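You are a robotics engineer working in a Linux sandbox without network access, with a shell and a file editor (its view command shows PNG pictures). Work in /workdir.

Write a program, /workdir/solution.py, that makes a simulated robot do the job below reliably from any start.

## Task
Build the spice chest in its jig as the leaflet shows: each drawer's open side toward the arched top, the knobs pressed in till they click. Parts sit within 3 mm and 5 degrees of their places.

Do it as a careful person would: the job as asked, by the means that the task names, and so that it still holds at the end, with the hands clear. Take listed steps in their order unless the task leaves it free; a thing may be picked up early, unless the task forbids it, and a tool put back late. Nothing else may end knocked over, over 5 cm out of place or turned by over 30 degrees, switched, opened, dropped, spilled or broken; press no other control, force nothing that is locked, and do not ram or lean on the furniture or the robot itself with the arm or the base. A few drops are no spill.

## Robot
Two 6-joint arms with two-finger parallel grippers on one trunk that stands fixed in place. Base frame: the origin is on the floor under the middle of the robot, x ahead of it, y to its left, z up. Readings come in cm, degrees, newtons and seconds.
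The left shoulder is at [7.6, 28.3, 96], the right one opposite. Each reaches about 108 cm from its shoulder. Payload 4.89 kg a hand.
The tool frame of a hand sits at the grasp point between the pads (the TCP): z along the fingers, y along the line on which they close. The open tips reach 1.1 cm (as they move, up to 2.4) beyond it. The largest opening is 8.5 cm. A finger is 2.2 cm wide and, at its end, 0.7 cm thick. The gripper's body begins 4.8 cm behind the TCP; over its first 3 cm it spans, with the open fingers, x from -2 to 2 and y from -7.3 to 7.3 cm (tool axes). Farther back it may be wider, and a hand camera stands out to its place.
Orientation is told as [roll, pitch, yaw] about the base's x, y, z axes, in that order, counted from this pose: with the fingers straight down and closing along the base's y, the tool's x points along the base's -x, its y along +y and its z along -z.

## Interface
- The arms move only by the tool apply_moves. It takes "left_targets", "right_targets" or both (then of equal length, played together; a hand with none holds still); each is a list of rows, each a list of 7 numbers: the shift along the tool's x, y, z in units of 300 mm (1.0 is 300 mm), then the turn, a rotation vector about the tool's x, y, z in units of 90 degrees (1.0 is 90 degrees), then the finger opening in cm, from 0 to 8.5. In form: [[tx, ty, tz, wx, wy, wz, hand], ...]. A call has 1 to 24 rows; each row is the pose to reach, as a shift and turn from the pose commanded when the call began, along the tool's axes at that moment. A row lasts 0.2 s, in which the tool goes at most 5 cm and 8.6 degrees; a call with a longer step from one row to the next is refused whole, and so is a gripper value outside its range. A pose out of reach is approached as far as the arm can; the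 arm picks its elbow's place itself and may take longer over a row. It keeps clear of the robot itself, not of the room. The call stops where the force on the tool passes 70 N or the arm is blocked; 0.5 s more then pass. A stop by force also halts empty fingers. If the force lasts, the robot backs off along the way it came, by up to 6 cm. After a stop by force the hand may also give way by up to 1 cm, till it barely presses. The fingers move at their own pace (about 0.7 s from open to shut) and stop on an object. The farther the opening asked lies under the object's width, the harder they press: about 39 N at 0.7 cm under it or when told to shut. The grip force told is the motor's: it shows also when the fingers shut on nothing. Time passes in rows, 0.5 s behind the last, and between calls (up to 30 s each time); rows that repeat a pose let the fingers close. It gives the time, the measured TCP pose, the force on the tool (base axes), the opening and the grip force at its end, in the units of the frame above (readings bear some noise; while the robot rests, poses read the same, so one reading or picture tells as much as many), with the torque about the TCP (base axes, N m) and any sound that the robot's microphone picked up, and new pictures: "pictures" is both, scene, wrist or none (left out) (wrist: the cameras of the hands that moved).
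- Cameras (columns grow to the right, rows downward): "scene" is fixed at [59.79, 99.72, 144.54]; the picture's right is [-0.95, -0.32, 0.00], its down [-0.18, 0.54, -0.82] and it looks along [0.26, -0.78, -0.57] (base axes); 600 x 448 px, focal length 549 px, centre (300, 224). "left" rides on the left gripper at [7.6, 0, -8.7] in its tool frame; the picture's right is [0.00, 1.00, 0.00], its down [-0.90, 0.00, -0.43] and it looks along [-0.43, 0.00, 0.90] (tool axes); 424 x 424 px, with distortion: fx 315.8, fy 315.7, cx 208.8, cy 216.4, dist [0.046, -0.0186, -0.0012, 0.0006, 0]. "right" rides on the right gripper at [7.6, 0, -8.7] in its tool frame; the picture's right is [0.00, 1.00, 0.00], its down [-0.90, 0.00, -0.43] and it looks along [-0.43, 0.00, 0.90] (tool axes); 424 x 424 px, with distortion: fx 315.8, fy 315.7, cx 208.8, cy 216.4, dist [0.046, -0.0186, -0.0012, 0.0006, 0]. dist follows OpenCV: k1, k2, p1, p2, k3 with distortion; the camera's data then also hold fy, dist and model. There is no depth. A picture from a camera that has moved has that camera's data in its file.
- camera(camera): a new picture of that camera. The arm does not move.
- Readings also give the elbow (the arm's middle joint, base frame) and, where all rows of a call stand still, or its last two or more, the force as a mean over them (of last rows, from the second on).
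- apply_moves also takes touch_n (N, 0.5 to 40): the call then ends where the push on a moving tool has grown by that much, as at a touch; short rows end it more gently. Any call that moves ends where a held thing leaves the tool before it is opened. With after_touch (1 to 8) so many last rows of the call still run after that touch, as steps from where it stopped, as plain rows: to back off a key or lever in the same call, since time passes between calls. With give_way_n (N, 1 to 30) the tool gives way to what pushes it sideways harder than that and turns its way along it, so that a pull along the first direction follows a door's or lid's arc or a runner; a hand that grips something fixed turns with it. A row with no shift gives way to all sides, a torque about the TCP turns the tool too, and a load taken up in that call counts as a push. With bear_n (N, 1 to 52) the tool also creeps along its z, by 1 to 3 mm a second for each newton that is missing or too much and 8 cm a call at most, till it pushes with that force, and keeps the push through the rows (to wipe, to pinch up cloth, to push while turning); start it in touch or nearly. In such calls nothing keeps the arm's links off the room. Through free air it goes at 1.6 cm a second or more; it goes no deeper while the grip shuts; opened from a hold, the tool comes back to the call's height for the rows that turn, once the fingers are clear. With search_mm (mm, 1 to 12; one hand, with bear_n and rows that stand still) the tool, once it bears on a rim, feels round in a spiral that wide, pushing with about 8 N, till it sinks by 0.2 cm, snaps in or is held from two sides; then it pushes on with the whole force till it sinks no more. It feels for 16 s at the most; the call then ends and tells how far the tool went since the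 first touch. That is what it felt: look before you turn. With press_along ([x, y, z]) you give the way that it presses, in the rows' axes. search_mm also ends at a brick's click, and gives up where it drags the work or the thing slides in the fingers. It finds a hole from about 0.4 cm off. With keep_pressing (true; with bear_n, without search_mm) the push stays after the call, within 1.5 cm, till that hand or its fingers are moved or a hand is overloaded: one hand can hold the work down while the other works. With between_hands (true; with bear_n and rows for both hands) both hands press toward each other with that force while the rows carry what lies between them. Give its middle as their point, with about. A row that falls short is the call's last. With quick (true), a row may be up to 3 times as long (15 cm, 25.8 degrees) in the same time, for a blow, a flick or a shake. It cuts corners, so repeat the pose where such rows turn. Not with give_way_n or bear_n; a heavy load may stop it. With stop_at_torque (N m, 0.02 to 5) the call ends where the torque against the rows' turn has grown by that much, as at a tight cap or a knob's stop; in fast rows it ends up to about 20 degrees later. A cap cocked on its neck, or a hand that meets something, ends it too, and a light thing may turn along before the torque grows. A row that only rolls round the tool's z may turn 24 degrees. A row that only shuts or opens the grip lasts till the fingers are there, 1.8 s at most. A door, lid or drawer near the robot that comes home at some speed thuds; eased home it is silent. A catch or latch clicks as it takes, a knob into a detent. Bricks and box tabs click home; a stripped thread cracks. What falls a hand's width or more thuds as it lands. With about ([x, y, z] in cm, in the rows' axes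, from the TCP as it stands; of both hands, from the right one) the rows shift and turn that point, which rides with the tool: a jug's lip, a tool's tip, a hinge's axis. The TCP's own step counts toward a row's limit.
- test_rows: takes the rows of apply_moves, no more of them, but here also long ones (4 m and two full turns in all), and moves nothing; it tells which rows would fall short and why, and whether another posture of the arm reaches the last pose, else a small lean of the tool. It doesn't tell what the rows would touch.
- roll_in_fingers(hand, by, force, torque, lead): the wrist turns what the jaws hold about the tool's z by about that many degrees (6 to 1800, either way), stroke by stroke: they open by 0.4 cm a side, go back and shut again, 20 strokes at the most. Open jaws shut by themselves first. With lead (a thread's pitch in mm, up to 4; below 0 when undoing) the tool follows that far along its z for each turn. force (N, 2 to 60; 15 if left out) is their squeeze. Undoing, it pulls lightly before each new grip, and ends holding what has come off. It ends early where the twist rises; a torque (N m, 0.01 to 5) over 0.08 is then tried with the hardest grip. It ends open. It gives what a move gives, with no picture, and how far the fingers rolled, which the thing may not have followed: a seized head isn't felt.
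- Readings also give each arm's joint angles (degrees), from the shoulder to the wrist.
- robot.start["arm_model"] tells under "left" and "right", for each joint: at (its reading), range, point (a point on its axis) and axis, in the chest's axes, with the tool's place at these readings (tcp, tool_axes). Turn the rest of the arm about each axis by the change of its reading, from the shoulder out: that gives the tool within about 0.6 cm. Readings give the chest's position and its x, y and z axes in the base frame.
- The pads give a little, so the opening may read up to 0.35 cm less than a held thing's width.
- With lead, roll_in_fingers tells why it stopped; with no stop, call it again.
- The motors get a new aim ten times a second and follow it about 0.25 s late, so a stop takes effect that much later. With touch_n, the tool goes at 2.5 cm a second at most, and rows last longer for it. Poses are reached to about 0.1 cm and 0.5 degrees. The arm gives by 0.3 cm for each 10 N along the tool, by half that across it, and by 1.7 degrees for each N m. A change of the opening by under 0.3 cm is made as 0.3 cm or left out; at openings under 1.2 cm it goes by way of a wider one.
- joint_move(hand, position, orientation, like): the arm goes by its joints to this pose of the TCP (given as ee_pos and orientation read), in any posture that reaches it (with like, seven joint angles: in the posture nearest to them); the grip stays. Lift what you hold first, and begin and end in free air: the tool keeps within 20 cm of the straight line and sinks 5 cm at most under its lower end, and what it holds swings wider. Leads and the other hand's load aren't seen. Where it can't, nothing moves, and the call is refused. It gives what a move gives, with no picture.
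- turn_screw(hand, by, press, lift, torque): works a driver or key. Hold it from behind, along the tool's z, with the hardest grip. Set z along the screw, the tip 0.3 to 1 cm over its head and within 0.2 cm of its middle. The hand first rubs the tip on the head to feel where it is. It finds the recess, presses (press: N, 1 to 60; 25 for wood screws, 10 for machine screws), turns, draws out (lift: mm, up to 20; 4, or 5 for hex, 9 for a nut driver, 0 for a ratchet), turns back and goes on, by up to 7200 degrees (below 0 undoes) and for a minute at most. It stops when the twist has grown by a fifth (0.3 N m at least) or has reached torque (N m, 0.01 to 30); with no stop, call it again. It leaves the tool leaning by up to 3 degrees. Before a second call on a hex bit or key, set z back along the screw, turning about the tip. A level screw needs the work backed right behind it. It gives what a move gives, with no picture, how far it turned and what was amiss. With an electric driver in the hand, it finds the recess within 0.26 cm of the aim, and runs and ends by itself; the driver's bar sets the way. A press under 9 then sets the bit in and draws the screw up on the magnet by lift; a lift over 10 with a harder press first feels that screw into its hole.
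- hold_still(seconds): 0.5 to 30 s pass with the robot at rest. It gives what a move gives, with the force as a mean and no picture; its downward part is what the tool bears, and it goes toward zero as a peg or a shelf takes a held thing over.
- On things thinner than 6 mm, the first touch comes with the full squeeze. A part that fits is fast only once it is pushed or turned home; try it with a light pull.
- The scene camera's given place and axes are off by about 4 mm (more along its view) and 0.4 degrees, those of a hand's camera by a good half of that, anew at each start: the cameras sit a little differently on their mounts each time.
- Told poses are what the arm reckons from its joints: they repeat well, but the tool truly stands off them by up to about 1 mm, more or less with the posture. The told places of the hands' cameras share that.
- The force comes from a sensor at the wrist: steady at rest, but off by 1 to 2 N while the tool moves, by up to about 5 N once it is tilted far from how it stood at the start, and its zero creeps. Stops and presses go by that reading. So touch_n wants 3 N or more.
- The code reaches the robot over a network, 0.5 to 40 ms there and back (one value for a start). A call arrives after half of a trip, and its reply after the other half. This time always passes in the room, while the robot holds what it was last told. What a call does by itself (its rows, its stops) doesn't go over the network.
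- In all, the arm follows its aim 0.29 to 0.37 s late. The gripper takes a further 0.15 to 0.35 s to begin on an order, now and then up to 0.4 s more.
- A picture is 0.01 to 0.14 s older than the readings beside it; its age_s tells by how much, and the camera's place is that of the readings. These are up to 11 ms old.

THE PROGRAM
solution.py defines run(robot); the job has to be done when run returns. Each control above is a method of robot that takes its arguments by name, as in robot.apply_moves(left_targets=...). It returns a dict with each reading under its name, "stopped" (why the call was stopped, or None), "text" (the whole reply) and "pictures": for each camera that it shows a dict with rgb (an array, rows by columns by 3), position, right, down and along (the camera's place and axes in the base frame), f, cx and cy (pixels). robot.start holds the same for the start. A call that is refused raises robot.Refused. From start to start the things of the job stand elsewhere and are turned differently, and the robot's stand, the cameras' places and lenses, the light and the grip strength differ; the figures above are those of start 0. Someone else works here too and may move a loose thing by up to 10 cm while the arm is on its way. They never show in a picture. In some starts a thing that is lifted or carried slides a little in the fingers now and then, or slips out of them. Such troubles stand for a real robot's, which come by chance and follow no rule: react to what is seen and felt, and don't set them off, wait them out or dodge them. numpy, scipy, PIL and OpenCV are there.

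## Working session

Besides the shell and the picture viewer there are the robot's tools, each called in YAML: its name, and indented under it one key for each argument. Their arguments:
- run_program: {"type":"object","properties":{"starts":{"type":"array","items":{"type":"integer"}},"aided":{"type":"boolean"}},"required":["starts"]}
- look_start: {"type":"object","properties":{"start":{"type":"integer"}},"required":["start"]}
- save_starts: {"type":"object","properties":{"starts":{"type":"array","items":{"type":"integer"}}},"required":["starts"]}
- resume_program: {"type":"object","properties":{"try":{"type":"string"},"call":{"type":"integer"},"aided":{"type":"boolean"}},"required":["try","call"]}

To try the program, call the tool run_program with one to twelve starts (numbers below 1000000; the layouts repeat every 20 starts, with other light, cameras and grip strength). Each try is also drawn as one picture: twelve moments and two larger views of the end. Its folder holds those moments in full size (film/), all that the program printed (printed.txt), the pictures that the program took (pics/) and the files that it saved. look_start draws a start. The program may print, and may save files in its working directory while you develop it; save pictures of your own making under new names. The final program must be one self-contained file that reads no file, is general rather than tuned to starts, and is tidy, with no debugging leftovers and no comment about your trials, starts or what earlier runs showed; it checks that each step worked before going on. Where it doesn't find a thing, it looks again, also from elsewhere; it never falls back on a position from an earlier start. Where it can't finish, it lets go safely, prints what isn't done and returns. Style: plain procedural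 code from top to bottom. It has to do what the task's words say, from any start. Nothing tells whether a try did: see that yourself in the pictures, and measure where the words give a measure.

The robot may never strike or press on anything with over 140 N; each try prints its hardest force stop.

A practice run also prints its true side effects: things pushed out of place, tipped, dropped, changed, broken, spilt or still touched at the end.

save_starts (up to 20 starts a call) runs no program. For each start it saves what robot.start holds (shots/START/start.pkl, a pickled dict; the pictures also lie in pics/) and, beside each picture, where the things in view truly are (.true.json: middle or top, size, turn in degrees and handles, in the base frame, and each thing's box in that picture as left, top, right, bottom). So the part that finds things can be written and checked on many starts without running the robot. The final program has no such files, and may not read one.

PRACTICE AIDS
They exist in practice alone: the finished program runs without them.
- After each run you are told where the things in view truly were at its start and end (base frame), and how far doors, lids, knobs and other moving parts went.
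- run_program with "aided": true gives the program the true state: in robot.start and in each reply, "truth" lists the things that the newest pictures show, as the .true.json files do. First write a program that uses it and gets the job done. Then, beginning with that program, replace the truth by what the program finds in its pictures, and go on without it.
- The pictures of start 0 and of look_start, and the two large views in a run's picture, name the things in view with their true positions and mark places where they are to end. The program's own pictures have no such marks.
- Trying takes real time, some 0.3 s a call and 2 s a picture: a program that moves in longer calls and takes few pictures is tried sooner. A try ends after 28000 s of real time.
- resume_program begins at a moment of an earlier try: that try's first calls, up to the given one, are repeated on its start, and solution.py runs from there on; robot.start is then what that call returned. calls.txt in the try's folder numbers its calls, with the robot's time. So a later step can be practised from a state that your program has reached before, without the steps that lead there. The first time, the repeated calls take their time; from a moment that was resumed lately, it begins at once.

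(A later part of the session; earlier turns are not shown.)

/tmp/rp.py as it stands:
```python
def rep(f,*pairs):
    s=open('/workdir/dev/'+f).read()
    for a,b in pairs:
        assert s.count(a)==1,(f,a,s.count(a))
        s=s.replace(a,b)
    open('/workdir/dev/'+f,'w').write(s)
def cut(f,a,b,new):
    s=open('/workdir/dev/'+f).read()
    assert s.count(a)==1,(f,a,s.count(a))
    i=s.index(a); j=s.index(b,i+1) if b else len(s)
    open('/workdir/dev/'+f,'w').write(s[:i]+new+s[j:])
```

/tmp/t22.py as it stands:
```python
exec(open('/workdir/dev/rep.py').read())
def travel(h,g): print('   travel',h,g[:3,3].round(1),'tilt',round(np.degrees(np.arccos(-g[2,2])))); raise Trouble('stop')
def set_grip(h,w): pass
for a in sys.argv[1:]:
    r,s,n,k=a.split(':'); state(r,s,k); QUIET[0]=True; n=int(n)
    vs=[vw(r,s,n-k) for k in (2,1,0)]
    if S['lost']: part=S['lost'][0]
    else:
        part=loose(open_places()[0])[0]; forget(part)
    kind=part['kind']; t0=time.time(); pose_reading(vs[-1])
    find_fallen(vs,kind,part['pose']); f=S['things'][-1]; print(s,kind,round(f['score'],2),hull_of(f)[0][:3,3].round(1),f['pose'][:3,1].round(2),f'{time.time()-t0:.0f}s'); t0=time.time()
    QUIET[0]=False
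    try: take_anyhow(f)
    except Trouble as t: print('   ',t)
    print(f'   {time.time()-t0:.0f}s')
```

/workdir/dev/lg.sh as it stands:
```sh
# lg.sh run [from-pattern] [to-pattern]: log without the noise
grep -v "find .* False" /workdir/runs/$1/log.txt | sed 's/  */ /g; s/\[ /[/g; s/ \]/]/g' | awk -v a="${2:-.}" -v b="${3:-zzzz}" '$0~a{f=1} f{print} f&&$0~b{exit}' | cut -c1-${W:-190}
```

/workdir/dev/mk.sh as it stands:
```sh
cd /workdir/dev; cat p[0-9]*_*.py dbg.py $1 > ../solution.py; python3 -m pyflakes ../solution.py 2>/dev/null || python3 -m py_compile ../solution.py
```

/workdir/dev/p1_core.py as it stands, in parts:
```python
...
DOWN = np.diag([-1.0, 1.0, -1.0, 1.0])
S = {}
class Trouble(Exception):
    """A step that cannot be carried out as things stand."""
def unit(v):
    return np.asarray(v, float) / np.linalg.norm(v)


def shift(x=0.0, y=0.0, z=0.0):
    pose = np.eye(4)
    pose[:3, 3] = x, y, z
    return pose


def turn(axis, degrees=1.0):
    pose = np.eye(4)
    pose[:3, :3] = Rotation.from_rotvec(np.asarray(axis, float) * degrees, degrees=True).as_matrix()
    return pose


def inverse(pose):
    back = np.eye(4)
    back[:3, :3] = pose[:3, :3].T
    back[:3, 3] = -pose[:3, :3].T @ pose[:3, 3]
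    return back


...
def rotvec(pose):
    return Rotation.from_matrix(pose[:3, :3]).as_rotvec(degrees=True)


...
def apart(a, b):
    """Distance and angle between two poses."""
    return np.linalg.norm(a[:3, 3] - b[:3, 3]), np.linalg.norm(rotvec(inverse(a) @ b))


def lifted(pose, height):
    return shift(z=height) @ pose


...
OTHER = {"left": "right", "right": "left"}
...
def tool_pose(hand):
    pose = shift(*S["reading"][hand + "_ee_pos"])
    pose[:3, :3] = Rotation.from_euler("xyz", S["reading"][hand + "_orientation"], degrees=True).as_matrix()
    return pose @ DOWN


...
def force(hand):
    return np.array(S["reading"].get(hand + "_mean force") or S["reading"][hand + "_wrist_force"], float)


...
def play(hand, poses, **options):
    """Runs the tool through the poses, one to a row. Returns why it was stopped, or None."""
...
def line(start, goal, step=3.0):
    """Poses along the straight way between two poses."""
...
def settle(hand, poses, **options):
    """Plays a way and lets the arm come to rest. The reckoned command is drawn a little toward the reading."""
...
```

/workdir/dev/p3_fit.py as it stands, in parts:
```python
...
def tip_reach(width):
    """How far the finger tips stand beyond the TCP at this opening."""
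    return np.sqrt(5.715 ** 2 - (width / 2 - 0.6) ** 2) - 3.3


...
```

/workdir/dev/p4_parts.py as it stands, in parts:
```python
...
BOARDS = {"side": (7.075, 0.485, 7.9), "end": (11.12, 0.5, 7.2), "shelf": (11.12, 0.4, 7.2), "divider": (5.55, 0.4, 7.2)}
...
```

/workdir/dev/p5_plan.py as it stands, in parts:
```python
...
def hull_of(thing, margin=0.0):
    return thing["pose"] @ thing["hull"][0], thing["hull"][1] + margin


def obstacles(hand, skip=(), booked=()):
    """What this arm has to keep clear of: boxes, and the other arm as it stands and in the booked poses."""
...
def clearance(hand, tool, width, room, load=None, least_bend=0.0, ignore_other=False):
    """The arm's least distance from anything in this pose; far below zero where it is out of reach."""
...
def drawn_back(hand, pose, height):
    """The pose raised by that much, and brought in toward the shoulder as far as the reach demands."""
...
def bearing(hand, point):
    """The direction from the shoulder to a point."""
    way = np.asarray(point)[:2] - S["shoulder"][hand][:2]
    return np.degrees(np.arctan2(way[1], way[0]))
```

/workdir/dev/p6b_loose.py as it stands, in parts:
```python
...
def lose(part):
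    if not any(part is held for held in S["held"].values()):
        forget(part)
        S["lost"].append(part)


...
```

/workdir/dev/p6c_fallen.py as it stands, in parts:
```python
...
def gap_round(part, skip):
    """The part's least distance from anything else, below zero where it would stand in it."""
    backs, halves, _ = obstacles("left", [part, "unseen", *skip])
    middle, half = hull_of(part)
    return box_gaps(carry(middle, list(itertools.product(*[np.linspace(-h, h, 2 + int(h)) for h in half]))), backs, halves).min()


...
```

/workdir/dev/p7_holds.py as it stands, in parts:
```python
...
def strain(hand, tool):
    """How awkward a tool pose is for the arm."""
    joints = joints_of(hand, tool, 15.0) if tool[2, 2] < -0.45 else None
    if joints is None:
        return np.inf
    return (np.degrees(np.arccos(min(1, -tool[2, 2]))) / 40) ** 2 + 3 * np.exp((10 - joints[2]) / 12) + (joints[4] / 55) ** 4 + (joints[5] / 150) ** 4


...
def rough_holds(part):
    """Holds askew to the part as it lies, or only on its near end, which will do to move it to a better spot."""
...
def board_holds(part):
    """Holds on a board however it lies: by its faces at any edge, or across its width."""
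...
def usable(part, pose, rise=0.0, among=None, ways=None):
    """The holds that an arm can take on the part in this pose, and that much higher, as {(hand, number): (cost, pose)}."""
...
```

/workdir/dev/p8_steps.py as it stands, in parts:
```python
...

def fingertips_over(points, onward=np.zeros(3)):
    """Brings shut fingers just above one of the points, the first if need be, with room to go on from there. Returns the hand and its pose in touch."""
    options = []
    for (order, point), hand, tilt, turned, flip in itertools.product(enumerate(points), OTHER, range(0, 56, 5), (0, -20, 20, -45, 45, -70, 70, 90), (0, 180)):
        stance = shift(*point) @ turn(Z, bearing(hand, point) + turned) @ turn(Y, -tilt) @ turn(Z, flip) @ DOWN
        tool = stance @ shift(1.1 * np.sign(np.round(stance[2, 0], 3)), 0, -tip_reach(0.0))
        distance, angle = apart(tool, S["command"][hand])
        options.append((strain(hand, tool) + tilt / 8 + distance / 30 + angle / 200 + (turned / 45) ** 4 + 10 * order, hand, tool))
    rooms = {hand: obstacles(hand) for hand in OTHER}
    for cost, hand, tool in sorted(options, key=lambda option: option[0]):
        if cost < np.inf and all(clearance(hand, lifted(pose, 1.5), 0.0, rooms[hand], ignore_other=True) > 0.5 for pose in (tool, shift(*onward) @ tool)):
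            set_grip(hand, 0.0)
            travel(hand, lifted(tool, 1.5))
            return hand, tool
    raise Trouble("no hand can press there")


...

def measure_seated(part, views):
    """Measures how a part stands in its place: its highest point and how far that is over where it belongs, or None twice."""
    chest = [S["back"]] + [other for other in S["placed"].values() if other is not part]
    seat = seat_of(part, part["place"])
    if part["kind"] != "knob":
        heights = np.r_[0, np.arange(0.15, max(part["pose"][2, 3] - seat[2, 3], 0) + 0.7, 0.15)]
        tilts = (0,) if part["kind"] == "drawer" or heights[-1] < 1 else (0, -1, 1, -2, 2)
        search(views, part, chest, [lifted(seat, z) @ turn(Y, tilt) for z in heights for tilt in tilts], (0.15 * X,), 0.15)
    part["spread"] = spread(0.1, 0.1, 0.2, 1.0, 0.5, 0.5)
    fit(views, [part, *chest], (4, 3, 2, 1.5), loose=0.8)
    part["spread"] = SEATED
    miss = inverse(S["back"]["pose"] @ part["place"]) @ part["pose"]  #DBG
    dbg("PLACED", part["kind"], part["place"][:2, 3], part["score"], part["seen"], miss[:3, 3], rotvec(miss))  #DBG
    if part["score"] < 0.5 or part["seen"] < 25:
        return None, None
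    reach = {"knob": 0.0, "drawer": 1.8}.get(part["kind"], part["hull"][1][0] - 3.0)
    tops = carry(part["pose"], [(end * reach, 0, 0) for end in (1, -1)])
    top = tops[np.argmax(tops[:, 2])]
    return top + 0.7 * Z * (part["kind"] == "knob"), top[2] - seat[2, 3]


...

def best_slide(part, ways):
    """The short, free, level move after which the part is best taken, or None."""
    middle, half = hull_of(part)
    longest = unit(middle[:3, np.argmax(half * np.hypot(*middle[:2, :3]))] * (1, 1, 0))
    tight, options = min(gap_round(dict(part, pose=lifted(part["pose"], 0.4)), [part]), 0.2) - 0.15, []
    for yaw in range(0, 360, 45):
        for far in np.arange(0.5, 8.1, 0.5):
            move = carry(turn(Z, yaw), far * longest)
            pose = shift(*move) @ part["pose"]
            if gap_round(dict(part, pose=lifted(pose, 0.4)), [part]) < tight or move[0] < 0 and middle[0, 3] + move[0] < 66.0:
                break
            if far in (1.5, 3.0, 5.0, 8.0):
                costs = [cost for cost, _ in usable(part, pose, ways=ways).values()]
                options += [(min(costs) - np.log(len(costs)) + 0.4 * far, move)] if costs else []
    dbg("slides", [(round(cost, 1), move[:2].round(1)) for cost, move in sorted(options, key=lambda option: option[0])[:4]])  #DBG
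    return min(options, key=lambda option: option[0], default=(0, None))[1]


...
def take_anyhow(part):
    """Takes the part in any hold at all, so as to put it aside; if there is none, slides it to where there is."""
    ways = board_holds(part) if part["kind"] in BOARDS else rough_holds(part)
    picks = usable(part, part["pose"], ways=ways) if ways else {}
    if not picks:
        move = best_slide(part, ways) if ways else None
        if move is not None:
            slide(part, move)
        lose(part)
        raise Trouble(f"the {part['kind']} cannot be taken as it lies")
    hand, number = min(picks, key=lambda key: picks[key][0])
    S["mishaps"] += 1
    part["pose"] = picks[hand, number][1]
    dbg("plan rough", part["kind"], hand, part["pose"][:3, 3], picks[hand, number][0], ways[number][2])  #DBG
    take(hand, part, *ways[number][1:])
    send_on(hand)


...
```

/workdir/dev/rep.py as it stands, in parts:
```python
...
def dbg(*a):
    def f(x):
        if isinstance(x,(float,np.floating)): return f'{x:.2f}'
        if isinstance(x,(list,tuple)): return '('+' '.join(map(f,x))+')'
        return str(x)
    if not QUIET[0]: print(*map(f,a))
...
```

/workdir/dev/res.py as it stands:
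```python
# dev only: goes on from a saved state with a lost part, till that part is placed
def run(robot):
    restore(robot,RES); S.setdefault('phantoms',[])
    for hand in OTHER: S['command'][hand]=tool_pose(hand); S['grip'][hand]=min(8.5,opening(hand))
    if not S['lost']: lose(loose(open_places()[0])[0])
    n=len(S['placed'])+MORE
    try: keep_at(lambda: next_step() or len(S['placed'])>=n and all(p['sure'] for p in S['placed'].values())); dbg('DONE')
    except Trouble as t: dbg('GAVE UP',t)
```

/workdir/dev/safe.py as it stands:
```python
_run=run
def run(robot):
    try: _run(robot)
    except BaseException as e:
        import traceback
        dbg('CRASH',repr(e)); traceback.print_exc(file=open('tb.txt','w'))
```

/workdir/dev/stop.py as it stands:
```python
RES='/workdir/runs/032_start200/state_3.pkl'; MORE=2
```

```bash
cd /workdir/dev; cat > /tmp/e1.py <<'EOF'
exec(open('/tmp/rp.py').read())
cut('p8_steps.py','def fingertips_over(','def measure_seated','''def fingertip_poses(point):
    """Poses in which shut fingers have their lowest edge at the point, as (hand, pose), the handiest first."""
    options = []
    for hand, tilt, turned, flip in itertools.product(OTHER, range(0, 46, 5), (0, -20, 20, -45, 45, -70, 70, 90), (0, 180)):
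        stance = shift(*point) @ turn(Z, bearing(hand, point) + turned) @ turn(Y, -tilt) @ turn(Z, flip) @ DOWN
        tool = stance @ shift(1.1 * np.sign(np.round(stance[2, 0], 3)), 0, -tip_reach(0.0))
        distance, angle = apart(tool, S["command"][hand])
        options.append((strain(hand, tool) + tilt / 8 + distance / 30 + angle / 200 + (turned / 45) ** 4, hand, tool))
    return [(hand, tool) for cost, hand, tool in sorted(options, key=lambda option: option[0]) if cost < np.inf]


def press(point, newtons):
    """Presses straight down on a point with shut fingers. Returns how much lower it is felt to lie after that."""
    for hand, tool in fingertip_poses(point):
        if clearance(hand, lifted(tool, 1.5), 0.0, obstacles(hand), ignore_other=True) > 0.5:
            set_grip(hand, 0.0)
            travel(hand, lifted(tool, 1.5))
            way = [lifted(tool, z) for z in (1.1, 0.7, 0.4, *np.linspace(0.2, -0.8 - newtons / 18, 21))]
            stopped = play(hand, way, touch_n=newtons)
            dbg("press", hand, rotvec(tool @ inverse(DOWN)), stopped is not None, (tool_pose(hand) - tool)[:3, 3], force(hand), S["heard"])  #DBG
            sunk = (tool - tool_pose(hand))[2, 3] - 0.03 * force(hand)[2]
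            settle(hand, line(S["command"][hand], drawn_back(hand, tool, 3.0), 1.0))
            return sunk
    raise Trouble("no hand can press there")


''')
cut('p8_steps.py','def best_slide(','    hand, number = min(picks','''def useful_pushes(part, ways):
    """Level pushes on a side of the part that bring it to where it can be taken, as (start, move), the best first."""
    (middle, half), options = hull_of(part), []
    up = np.argmax(np.abs(middle[2, :3]))
    core = dict(part, hull=(part["hull"][0], np.maximum(half - 0.45, 0.0)))
    for axis, sign in itertools.product(np.delete(range(3), up), (1, -1)):
        way = unit(sign * middle[:3, axis] * (1, 1, 0))
        start = middle[:3, 3] - sign * half[axis] * middle[:3, axis] - 1.8 * way + (0.35 - half[up]) * Z
        for far in np.arange(0.5, 8.1, 0.5):
            pose = shift(*far * way) @ part["pose"]
            if gap_round(dict(core, pose=lifted(pose, 0.3)), [part]) < 0.0 or middle[0, 3] + far * way[0] < min(66.0, middle[0, 3]):
                break
            costs = [cost for cost, _ in usable(part, pose, ways=ways).values()] if far in (2.0, 3.5, 5.0, 6.5, 8.0) else []
            options += [(min(costs) - np.log(len(costs)) + 0.5 * far, start, far * way)] if costs else []
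    dbg("pushes", [(round(cost, 1), move[:2].round(1)) for cost, _, move in sorted(options, key=lambda option: option[0])[:6]])  #DBG
    return [option[1:] for option in sorted(options, key=lambda option: option[0])]


def push_free(part, ways):
    """Pushes the part along with shut fingers, if that helps."""
    for start, move in useful_pushes(part, ways):
        for hand, tool in fingertip_poses(start):
            goal = shift(*move + 0.9 * unit(move)) @ tool
            checks = [(lifted(tool, z), []) for z in (0, 2, 4)] + [(pose, [part]) for pose in line(tool, goal, 2.0)]
            if all(clearance(hand, pose, 0.0, obstacles(hand, skip), ignore_other=True) > 0.15 for pose, skip in checks):
                set_grip(hand, 0.0)
                travel(hand, lifted(tool, 4.0))
                if not settle(hand, line(S["command"][hand], tool, 0.45), touch_n=5.0):
                    play(hand, line(tool, goal, 0.4), touch_n=8.0)
                    part["pose"] = shift(*move) @ part["pose"]
                dbg("pushed", hand, tool[:3, 3], move, (tool_pose(hand) - tool)[:3, 3], force(hand), S["reading"]["stopped"])  #DBG
                back = shift(*-0.5 * unit(move)) @ S["command"][hand]
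                return settle(hand, [back] + line(back, drawn_back(hand, back, 7.0), 1.0))


def take_anyhow(part):
    """Takes the part in any hold at all, so as to put it aside; if there is none, pushes it to where there is."""
    ways = board_holds(part) if part["kind"] in BOARDS else rough_holds(part)
    picks = usable(part, part["pose"], ways=ways) if ways else {}
    if not picks:
        if ways:
            push_free(part, ways)
        lose(part)
        raise Trouble(f"the {part['kind']} cannot be taken as it lies")
''')
EOF
python3 /tmp/e1.py; sh mk.sh "stop.py res.py safe.py"; python3 /tmp/t22.py 032:200:50:3 031:87:27:lost1
```

```text
200 end 0.76 [90.8 51.  76.8] [ 0.  0. -1.] 17s
pushes ((4.70 [-1.8  4.7]) (5.00 [-2.4  6.1]) (5.10 [-1.3  3.3]) (5.30 [-2.9  7.5]) (6.30 [ 1.8 -4.7]) (6.80 [ 2.4 -6.1]))
   travel left [95.7 38.5 83. ] tilt 0
    stop
   3s
87 side 0.93 [86.3 22.3 76.1] [0.01 0.25 0.97] 17s
pushes ((2.10 [-1.5 -3.2]) (6.00 [-3.2  1.4]) (6.30 [-0.8 -1.8]) (6.70 [-1.8  0.8]) (7.10 [-4.6  2. ]) (7.20 [-7.3  3.2]))
   travel left [88.  26.9 81.5] tilt 45
    stop
   2s
```

resume_program:
  try: "032_start200"
  call: 136

```text
start 200: the program ran to its end; ended at 609 s after 105 calls; force stops 0; side effects: none; picture: runs/034_start200/film.png
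truly, at the start (base frame, cm): divider middle [76.2, 45.2, 78.4], turned -69.0 degrees; side board middle [79.8, 46.6, 78.7], turned -69.0 degrees; divider middle [83.4, 48.0, 78.4], turned 111.0 degrees; side board middle [87.1, 49.4, 78.7], turned 111.0 degrees; end board middle [90.7, 50.8, 78.4], turned -69.0 degrees; notched shelf board middle [94.4, 52.3, 78.4], turned -69.0 degrees; end board middle [98.0, 53.7, 78.4], turned 111.0 degrees; spice drawer middle [69.7, 2.1, 77.6], turned -48.0 degrees; spice drawer middle [81.7, -9.2, 77.6], turned 122.0 degrees; spice drawer middle [94.8, -32.5, 77.6], turned 13.0 degrees; spice drawer middle [91.3, -8.3, 77.6], turned -106.0 degrees; spice drawer middle [92.3, -18.0, 77.6], turned -168.0 degrees; spice drawer middle [81.7, -24.4, 77.6], turned 4.0 degrees; turned knob middle [98.1, -7.4, 75.0], turned 179.0 degrees; turned knob middle [63.6, 18.9, 75.0], turned 148.0 degrees; turned knob middle [104.3, -7.6, 75.0], turned 173.0 degrees
truly, at the end (base frame, cm): divider middle [76.2, 45.2, 78.4], turned -69.0 degrees; side board middle [85.1, 4.3, 79.5], turned 0.0 degrees; divider middle [83.5, 48.0, 78.4], turned 111.0 degrees; side board middle [85.1, 27.6, 79.5], turned -180.0 degrees; end board middle [79.3, 15.9, 79.9], turned -90.0 degrees; notched shelf board middle [85.1, 16.0, 79.9], turned -90.0 degrees; end board middle [90.8, 16.0, 79.9], turned 90.0 degrees; spice drawer middle [69.7, 2.1, 77.6], turned -48.0 degrees; spice drawer middle [81.7, -9.2, 77.6], turned 122.0 degrees; spice drawer middle [94.8, -32.5, 77.6], turned 13.0 degrees; spice drawer middle [91.3, -8.3, 77.6], turned -106.0 degrees; spice drawer middle [92.3, -18.0, 77.6], turned -168.0 degrees; spice drawer middle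 [81.7, -24.4, 77.6], turned 4.0 degrees; turned knob middle [98.1, -7.4, 75.0], turned 179.0 degrees; turned knob middle [63.6, 18.9, 75.0], turned 148.0 degrees; turned knob middle [104.3, -7.6, 75.0], turned 173.0 degrees
```

```bash
cd /workdir/dev; W=200 sh lg.sh 034_start200 | head -50; grep -n "CHECKPOINT lost1" ../runs/031_start87/log.txt; grep -n " 1[34][0-9]\.[0-9] s" ../runs/031_start87/calls.txt | head -0
```

```text
306s p3 PLACED end [-5.8 0.] 0.00 0.00 [-0. 0.16 0.6] [0. 0. -0.07]
306s p3 fallen end 0.78 701.00 [90.8 50.98 77.15] [0.93 0.36 0.06] -68.89
306s p3 seek end True 3
306s p3 pushes ((3.40 [-3.3 -1.3]) (4.70 [-1.8 4.7]) (5.00 [-2.3 6.1]) (5.10 [-1.3 3.3]) (5.20 [-2.9 7.5]) (5.80 [1.8 -4.7]))
347s p3 pushed left [95.62 38.48 79.45] [-1.8 4.66 -0.] [-2.12 5.51 0.02] [-0.4 -0.6 0.4] None
350s p3 TROUBLE the end cannot be taken as it lies None
369s p6 PLACED end [-5.8 0.] 0.00 0.00 [-0. -0.13 0.] [-0. 0. -0.13]
369s p6 fallen end 0.82 685.00 [89.11 55.46 76.81] [0.93 0.36 0.] -69.17
369s p6 seek end True 3
369s p6 plan rough end left [92.47 56.74 76.82] 6.25 7.20
405s p7 before pick end left 0.99 96.00 [-0.14 0.02 0.] [0.04 0.09 0.23]
411s p7 gripped 7.20 [-0.02 0.38 -0.18] [-0.03 0. -0.01] [0.03 -0.04 -0.01]
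417s p7 lifted None 7.20 [-0.12 0.43 -1.98]
417s p7 hand over left 3.12 [0. 0. -0.59] [0. 0. -1.] (5.80 6.95)
429s p8 before pick end right 0.98 182.00 [0.13 -0.09 -0.01] [-0.02 -0.21 0.13]
434s p8 gripped 0.99 [2.17 -0.23 -0.25] [-0.23 0.13 0.24] [0.06 0. 0.03]
442s p8 hand over right 1.14 [-9.81 0. -1.51] [0.5 0. -0.87] (1.80 4.58)
453s p9 before pick end left 0.93 264.00 [0.06 0.13 -0.02] [0.03 -0.01 0.05]
459s p9 gripped 0.99 [0.08 0.7 0.22] [-0.03 0.19 -0.02] [-0.04 -0.04 -0.03]
476s p9 put down False [70.11 37.89 79.7] [-0. -0.07 0.05] [1. 0.89 1.45]
496s p12 PLACED end [-5.8 0.] 0.11 501.00 [-0.03 0.19 0.51] [0.18 -0.14 -0.23]
496s p12 fallen end 0.93 1063.00 [70.22 27.98 77.64] [0. 0. 1.] -90.02
496s p12 seek end True 3
496s p12 grasp end tilt 0 offset 0 depth 1.50 flip 0 lean 0
526s p13 before pick end left 1.00 206.00 [-0.03 -0.17 -0.05] [0.05 0.14 -0.03]
532s p13 gripped 0.99 [-0.63 0.51 -0.31] [-0.06 0.04 0.01] [-0.03 -0.06 -0.03]
538s p13 lifted None 0.99 [-0.39 0.28 -2.23]
548s p15 held 0.78 384.00 [-0.09 0.15 0.02] [-0.05 0.02 0.05] 0.74 0.71 (0.60)
551s p17 held 0.85 404.00 [0.03 -0.03 -0.01] [-0.11 -0.04 0.02] 0.85 0.85 (0.60 0.60)
551s p17 aim off [0.03 -0.04 -0.01] [-0.12 -0.02 0.02] seat [-5.73 -0.05 7.2]
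555s p17 probe 0 None [-0.1 -0.07 0.27] 0.02 [-0.04 0.01 0.02] [-0.12 -0.02 0.02]
557s p19 held 0.86 374.00 [-0.02 0.02 0.02] [-0.03 0.04 0.05] 0.86 0.86 (0.60 0.60 0.60)
557s p19 inside False [-0.05 0.04 0.] [-0.04 0.02 0.05] [-0.45 -0.38 -0.18]
564s p19 down False [0.06 0.02 0.] [-0.12 -0.19 0.26] [0.03 0.02 0.]
567s p21 PLACED end [-5.8 0.] 0.82 427.00 [0.08 0.11 -0.] [1.27 -0.02 0.04]
567s p21 CHECKPOINT 4
567s p21 grasp shelf tilt 0 offset 0 depth 1.50 flip 0 lean 0
572s p22 before pick shelf left 0.98 217.00 [-0.03 -0.08 -0.] [0.02 -0.11 -0.21]
578s p22 gripped 0.81 [-0.59 0.51 -0.31] [-0.07 -0.03 -0.02] [0.04 -0.02 -0.03]
584s p22 lifted None 0.81 [-0.55 0.21 -1.42]
589s p24 held 0.74 446.00 [-0.09 0.12 0.06] [0.03 0.08 0.1] 0.74 0.74 (0.40 0.70)
593s p26 held 0.79 462.00 [-0.01 0.01 -0.02] [-0.12 -0.01 0.04] 0.79 0.79 (0.50)
593s p26 aim off [0.02 0.05 -0.02] [-0.03 0.06 0.05] seat [0.08 -0.01 7.2]
597s p26 probe 0 None [0.06 -0.45 0.05] 0.15 [-0.01 0.01 -0.01] [-0.03 0.06 0.05]
599s p28 held 0.81 426.00 [0.01 -0.01 0.] [-0.17 -0.05 -0.02] 0.81 0.81 (0.50)
599s p28 inside False [0.01 0.01 0.03] [-0.08 0.01 -0.02] [-0.21 -0.28 0.3]
606s p28 down False [0.03 0.01 0.02] [-0.01 -0.35 0.21] [0.02 0.01 0.04]
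609s p30 PLACED shelf [0. 0.] 0.96 432.00 [-0.01 0.07 0.] [0.2 -0. 0.04]
609s p30 CHECKPOINT 5
609s p30 DONE
41:128s p18 CHECKPOINT lost1
```

```bash
cd /workdir/dev; awk '$2>125 && $2<130' ../runs/031_start87/calls.txt; echo "RES='/workdir/runs/031_start87/state_lost1.pkl'; MORE=1" > stop.py; sh mk.sh "stop.py res.py safe.py"; awk '{print}' ../runs/031_start88/log.txt | grep -n "CHECKPOINT lost\|TROUBLE\|gone" | head -8
```

```text
46 127.7 s apply_moves
38:158s p25 TROUBLE a part slipped out of the fingers stopped in row 19 (left hand): the held thing left the tool; the commanded pose is now the measured one
40:164s p25 CHECKPOINT lost1
105:439s p69 TROUBLE a part slipped out of the fingers None
107:445s p69 CHECKPOINT lost2
116:484s p73 TROUBLE a part slipped out of the fingers stopped in row 5 (left hand): the held thing left the tool; the commanded pose is now the measured one
118:489s p73 CHECKPOINT lost3
131:573s p78 CHECKPOINT lost4
157:687s p92 TROUBLE a part slipped out of the fingers None
```

resume_program:
  try: "031_start87"
  call: 46

```text
start 87: the program ran to its end; ended at 436 s after 93 calls; force stops 0; side effects: none; picture: runs/035_start87/film.png
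truly, at the start (base frame, cm): divider middle [75.9, 37.5, 78.4], turned -95.0 degrees; side board middle [79.8, 37.2, 78.7], turned -95.0 degrees; divider middle [83.7, 36.8, 78.4], turned 85.0 degrees; side board middle [87.6, 36.5, 78.7], turned 85.0 degrees; end board middle [91.5, 36.2, 78.4], turned -95.0 degrees; notched shelf board middle [95.4, 35.9, 78.4], turned -95.0 degrees; end board middle [99.3, 35.6, 78.4], turned 85.0 degrees; spice drawer middle [79.4, -12.9, 77.6], turned 178.0 degrees; spice drawer middle [78.1, -44.9, 77.6], turned 31.0 degrees; spice drawer middle [88.4, -25.3, 77.6], turned 52.0 degrees; spice drawer middle [96.8, -14.0, 77.6], turned -59.0 degrees; spice drawer middle [88.1, -34.8, 77.6], turned 154.0 degrees; spice drawer middle [106.8, -32.3, 77.6], turned -19.0 degrees; turned knob middle [66.3, -36.8, 75.0], turned 57.0 degrees; turned knob middle [68.2, -28.6, 75.0], turned 71.0 degrees; turned knob middle [62.4, -30.7, 75.0], turned 61.0 degrees
truly, at the end (base frame, cm): divider middle [75.9, 37.5, 78.4], turned -95.0 degrees; side board middle [85.0, 17.6, 79.5], turned -180.0 degrees; divider middle [83.7, 36.8, 78.4], turned 85.0 degrees; side board middle [87.6, 36.5, 78.7], turned 85.0 degrees; end board middle [91.5, 36.4, 78.4], turned -94.0 degrees; notched shelf board middle [95.4, 35.9, 78.4], turned -95.0 degrees; end board middle [99.3, 35.6, 78.4], turned 85.0 degrees; spice drawer middle [79.4, -12.9, 77.6], turned 178.0 degrees; spice drawer middle [78.1, -44.9, 77.6], turned 31.0 degrees; spice drawer middle [88.4, -25.3, 77.6], turned 52.0 degrees; spice drawer middle [96.8, -14.0, 77.6], turned -59.0 degrees; spice drawer middle [88.1, -34.8, 77.6], turned 154.0 degrees; spice drawer middle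 [106.8, -32.3, 77.6], turned -19.0 degrees; turned knob middle [66.3, -36.8, 75.0], turned 57.0 degrees; turned knob middle [68.2, -28.6, 75.0], turned 71.0 degrees; turned knob middle [62.4, -30.7, 75.0], turned 61.0 degrees
```

```bash
cd /workdir/dev; W=200 sh lg.sh 035_start87 | head -40; W=170 sh lg.sh 031_start88 | grep -n "lost\|TROUBLE\|gone\|seek\|CHECKPOINT 1[0-9]" | tail -30 | head -18
```

```text
142s p3 PLACED side [0. 11.65] 0.22 844.00 [-0.03 0. 0.7] [-0.57 -0.12 -0.01]
142s p3 fallen side 0.71 593.00 [87.21 21.99 76.2] [-0.4 -0.88 0.24] 156.66
142s p3 seek side True 3
142s p3 pushes ((2.60 [-1.5 -3.2]) (6.80 [-3.2 1.4]) (7.10 [-1.8 0.8]) (7.30 [-6. 2.6]) (7.50 [-0.8 -1.8]) (7.50 [-7.3 3.2]))
177s p3 pushed left [95.88 18.1 79.23] [-3.21 1.39 -0.] [-4.09 1.76 -0.03] [0.1 -0.1 0.] None
180s p3 TROUBLE the side cannot be taken as it lies None
195s p6 PLACED side [0. 11.65] 0.23 796.00 [0.12 -0.04 0.56] [0.29 0.22 -0.13]
195s p6 fallen side 0.93 1007.00 [84.74 23.12 75.92] [0.42 0.88 -0.2] 155.54
195s p6 seek side True 3
195s p6 plan rough side left [86.4 26.61 75.12] 8.39 7.90
219s p7 before pick side left 0.96 300.00 [0.05 -0.04 0.] [-0.03 -0.16 -0.07]
225s p7 gripped 7.87 [-0.63 -0.31 -0.47] [-0.03 -0.11 -0.02] [-0.01 0.02 0.02]
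230s p7 lifted None 7.87 [-0.72 -0.35 -1.77]
230s p7 hand over left 3.63 [0. 0. -0.59] [0. 0. -1.] (3.57 4.40)
242s p8 before pick side right 0.22 156.00 [0. 0. 0.] [0. 0. 0.]
242s p8 TROUBLE the side is not where it was None
254s p8 put down False [65.56 58.09 76.85] [-0.03 -0.05 -0.] [-0.5 -0.27 0.95]
269s p11 PLACED side [0. 11.65] 0.00 0.00 [0.15 0. -0.] [0. 0. 0.]
269s p11 fallen side 0.94 950.00 [69.83 53.77 74.61] [0.66 0.75 0.01] 138.62
269s p11 seek side True 3
269s p11 plan rough side left [72.44 56.73 74.63] 5.08 7.90
299s p12 before pick side left 0.98 290.00 [0.05 -0.03 -0.06] [0.1 0.38 0.09]
306s p12 gripped 7.87 [-0.39 0.12 0.47] [-0.05 -0.09 -0.02] [0.01 0.02 -0.]
311s p12 lifted None 7.87 [0.05 0.04 -0.91]
311s p12 hand over left 3.43 [-6.17 0. -2.74] [0.87 0. -0.5] (2.12 6.64)
327s p13 before pick side right 0.84 133.00 [0.2 -0.1 0.01] [0.22 0.17 -0.49]
333s p13 gripped 0.99 [-0.22 0.11 1.53] [-0.14 -0.13 -0.02] [0. -0.06 0.03]
351s p13 put down False [64.12 25.36 79.15] [0. -0.01 0.12] [-3.05 0.72 2.37]
374s p16 PLACED side [0. 11.65] 0.33 282.00 [-0.04 -0.05 0.59] [0.25 0.02 -0.01]
374s p16 find knob True 0.59 73.00 1 [91.68 19.96 75.88] -70.38 -0.34
374s p16 fallen side 0.87 969.00 [70.34 27. 77.98] [0. -0. 1.] 15.03
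374s p16 seek side True 3
374s p16 grasp side tilt 0 offset 0 depth 1.50 flip 180 lean 0
398s p17 before pick side left 0.97 137.00 [-0.16 0.01 -0.03] [0.03 -0.11 -0.06]
404s p17 gripped 0.99 [0.43 -0.02 0.59] [0.03 0.01 0.] [-0.01 -0.05 -0.01]
409s p17 lifted None 0.99 [-0.02 -0.25 -0.83]
423s p19 held 0.87 373.00 [-0.15 -0.04 0.02] [0.1 -0.02 0.02] 0.86 0.88 ()
427s p21 held 0.81 383.00 [-0. -0.03 -0.] [0.01 -0.05 -0.04] 0.82 0.82 ()
427s p21 aim off [0. -0.05 -0.03] [-0.01 0.04 0.1] seat [0. 11.65 7.2]
431s p21 probe 0 None [-0.18 -0.02 0.36] -0.01 [-0.04 -0.06 0.03] [-0.01 0.04 -0.]
121:502s p76 seek divider True 3
130:573s p78 CHECKPOINT lost4
134:591s p81 seek divider True 3
156:687s p92 TROUBLE a part slipped out of the fingers None
158:689s p92 CHECKPOINT lost5
165:709s p95 gone drawer [104.67 -18.65 81.16] 0.52 122.00
166:709s p95 gone drawer [91.97 -17.32 81.22] 0.13 424.00
188:844s p102 seek drawer True 6
236:1018s p132 CHECKPOINT 10
238:1025s p133 gone drawer [104.73 -18.47 81.16] 0.05 105.00
246:1049s p134 TROUBLE a part slipped out of the fingers stopped in row 8 (right hand): the held thing left the tool; the commanded pose is now the measured one
248:1054s p134 CHECKPOINT lost6
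254:1068s p137 seek drawer True 3
270:1121s p147 CHECKPOINT 11
303:1265s p162 CHECKPOINT 12
308:1277s p164 TROUBLE the drawer cannot be taken as it lies None
312:1289s p165 TROUBLE the drawer cannot be taken as it lies None
316:1296s p166 TROUBLE the drawer cannot be taken as it lies None
```

```bash
cd /workdir/runs; grep -h "find knob True" 03[2-5]_start*/log.txt | sed 's/\[ */[/; s/  */ /g' | awk '{k=($8>1?"multi":"single") " " ($6<0.65?"<.65":$6<0.72?"<.72":$6<0.8?"<.8":">=.8"); n[k]++} END{for(k in n) print k, n[k]}' | sort; for s in 202 203 207 211; do echo == $s; grep -B14 -m2 "TROUBLE the knob was not\|TROUBLE the knob is not where" 032_start$s/log.txt | grep "pairing\|gone\|find knob\|TROUBLE\|plan" | sed 's/\[ */[/; s/  */ /g' | cut -c1-120 | tail -8; done
```

```text
multi <.65 2
multi <.72 8
multi <.8 6
multi >=.8 153
single <.65 6
single <.72 3
single <.8 18
single >=.8 109
== 202
1167s p186 find knob False 0.19 81.00 1 [76.2 -2.25 76.6 ] 75.00 0.00
1167s p186 find knob False 0.19 73.00 1 [76.2 -2.7 76.67] -150.00 0.28
1167s p186 find knob False 0.15 97.00 1 [75.2 2.05 76.54] -150.00 -0.79
1167s p186 find knob False 0.31 77.00 1 [75.2 3.55 76.67] -75.00 0.28
1167s p186 find knob False 0.20 15.00 1 [77.3 29.05 74.97] 90.00 0.00
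1167s p186 find knob False 0.20 85.00 1 [77.35 27.05 74.91] 135.00 -0.79
1167s p186 find knob False 0.45 11.00 1 [73.8 39.2 75.05] 45.00 -0.42
1167s p186 TROUBLE the knob was not made out where it lay None
== 203
1309s p198 find knob False 0.17 101.00 1 [74.55 24.7 77.34] 135.00 0.28
1309s p198 find knob False 0.19 69.00 1 [73.15 29.3 77.35] 90.00 -0.42
1314s p199 find knob False 0.20 101.00 1 [75.85 9.2 75.88] -165.00 -0.42
1314s p199 find knob False 0.21 82.00 1 [74.15 2. 75.8 ] 60.00 0.00
1314s p199 find knob False 0.28 97.00 1 [73.95 3.45 75.88] 180.00 -0.42
1314s p199 find knob False 0.36 67.00 1 [81.55 27.25 77.34] 150.00 0.28
1314s p199 find knob False 0.24 89.00 1 [82.9 17.05 75.87] -15.00 0.28
1314s p199 TROUBLE the knob was not made out where it lay None
== 207
1094s p172 find knob False 0.13 79.00 1 [93.9 -57.8 74.97] -150.00 0.00
1094s p172 TROUBLE the knob was not made out where it lay None
1290s p200 pairing ((50.00))
1296s p201 find knob True 0.99 80.00 1 [68.09 -29.42 74.96] 127.74 -0.01
1300s p202 find knob True 0.67 164.00 2 [68.09 -29.42 75. ] 5.77 -0.02
1300s p202 pairing ((50.00))
1300s p202 plan rough knob right [68.09 -29.42 75. ] 0.65 3.30
1308s p203 TROUBLE the knob is not where it was None
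== 211
```

```bash
cd /workdir/dev; W=170 sh lg.sh 032_start211 "^101[0-9]s" "^1111s" | grep -v pairing; W=170 sh lg.sh 032_start201 "^39[0-9]s" "^47[0-9]s" | grep -v pairing
```

```text
1012s p166 lifted None 1.96 [-1.05 0.99 0.01]
1026s p168 held 0.60 78.00 [0.18 -0.06 0.47] [-0.02 15.51 -0.] 0.30 0.67 ()
1026s p168 TROUBLE the knob has turned in the fingers None
1045s p170 held 0.59 80.00 [0.1 0.08 -0.22] [-0.01 0.24 -0.] 0.68 0.68 ()
1045s p170 TROUBLE the knob in the fingers was not made out None
1062s p172 held 0.69 93.00 [0.18 0.17 -0.43] [-0.01 1.52 -0.] 0.65 0.76 ()
1065s p174 held 0.55 99.00 [0. 0.01 0.01] [0.05 7.21 0.01] 0.68 0.53 ()
1065s p174 TROUBLE the knob in the fingers was not made out None
1086s p174 put down False [67.85 -22.1 76.52] [0.05 0. -0.05] [-1.04 0.65 0.28]
1111s p177 PLACED knob [2.85 7.7] 0.00 7.00 [-0. 0. -0.01] [0. 0. -0.]
```

```bash
cd /workdir/dev; cat ov2.py | head -20; W=170 sh lg.sh 032_start207 "^12[6-9][0-9]s" "^13[6-9][0-9]s" | grep -v "held\|aim\|probe" | head -30;  python3 ov2.py 1.0 3 032:207:201 032:207:202 032:207:203 032:211:167 032:211:168 032:211:174
```

```text
# ov2.py scale cols run:n ... overlay over several runs
exec(open('/workdir/dev/off.py').read())
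def bodies_of(v):
    out=[back_board(v['p']['back'])] if v['p']['back'] is not None else []
    for k,p in v['p']['things']: out.append(board(k,p,EITHER) if k in BOARDS else globals()[k](p))
    return out
sc=float(sys.argv[1]); cols=int(sys.argv[2]); ims=[]
for a in sys.argv[3:]:
    r,s,n=a.split(':'); v=load(f'/workdir/runs/{r}_start{s}/v{int(n):03d}.pkl'); S['mount']=v['p']['mount']
    ims.append(draw(v,bodies_of(v) if sc>0 else [],abs(sc)))
grid(ims,cols)
1275s p198 down False [-0.09 0.01 0.2] [-0.61 -0.94 0.76] [0.11 0. 0.1]
1278s p200 PLACED knob [2.85 -7.7] 1.00 157.00 [0.03 0.05 0.14] [-0.24 -0.01 0.17]
1289s p200 EVENT snap stopped in row 23 (right hand): the force on the tool changed by as much as was asked; the commanded pose now lies on the row's line, as far along a
1289s p200 press right [2.28 -9.83 26.09] True [0.09 0.01 -0.17] [-1.4 0.8 4.] snap
1290s p200 sunk 0.05 0.14
1290s p200 CHECKPOINT 18
1290s p200 pairing ((50.00))
1296s p201 find knob True 0.99 80.00 1 [68.09 -29.42 74.96] 127.74 -0.01
1300s p202 find knob True 0.67 164.00 2 [68.09 -29.42 75.] 5.77 -0.02
1300s p202 pairing ((50.00))
1300s p202 plan rough knob right [68.09 -29.42 75.] 0.65 3.30
1308s p203 before pick knob right 0.57 83.00 [0. 0. 0.] [0. 0. 0.]
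1308s p203 TROUBLE the knob is not where it was None
1322s p206 PLACED knob [2.85 7.7] 0.00 0.00 [-0. -0. 0.] [-0. -0. -0.]
1322s p206 find knob True 0.67 245.00 3 [68.14 -29.42 75.05] -74.39 0.00
1322s p206 seek knob True 3
1322s p206 pairing ((50.00))
1329s p207 find knob True 0.93 82.00 1 [68.09 -29.41 74.96] -38.74 0.01
1332s p208 find knob True 0.65 168.00 2 [68.09 -29.41 75.] 157.37 -0.00
1332s p208 pairing ((50.00))
1332s p208 plan rough knob right [68.09 -29.41 75.] 0.75 3.31
1340s p209 before pick knob right 0.51 81.00 [0. 0. 0.] [0. 0. 0.]
1340s p209 TROUBLE the knob is not where it was None
1356s p212 PLACED knob [2.85 7.7] 0.00 0.00 [-0. 0. 0.] [0. 0. -0.]
1356s p212 find knob True 0.71 291.00 3 [68.15 -29.43 75.03] -22.02 0.00
1356s p212 seek knob True 3
1356s p212 pairing ((50.00))
1363s p213 find knob True 0.87 93.00 1 [68.06 -29.46 75.04] 81.51 -0.39
```

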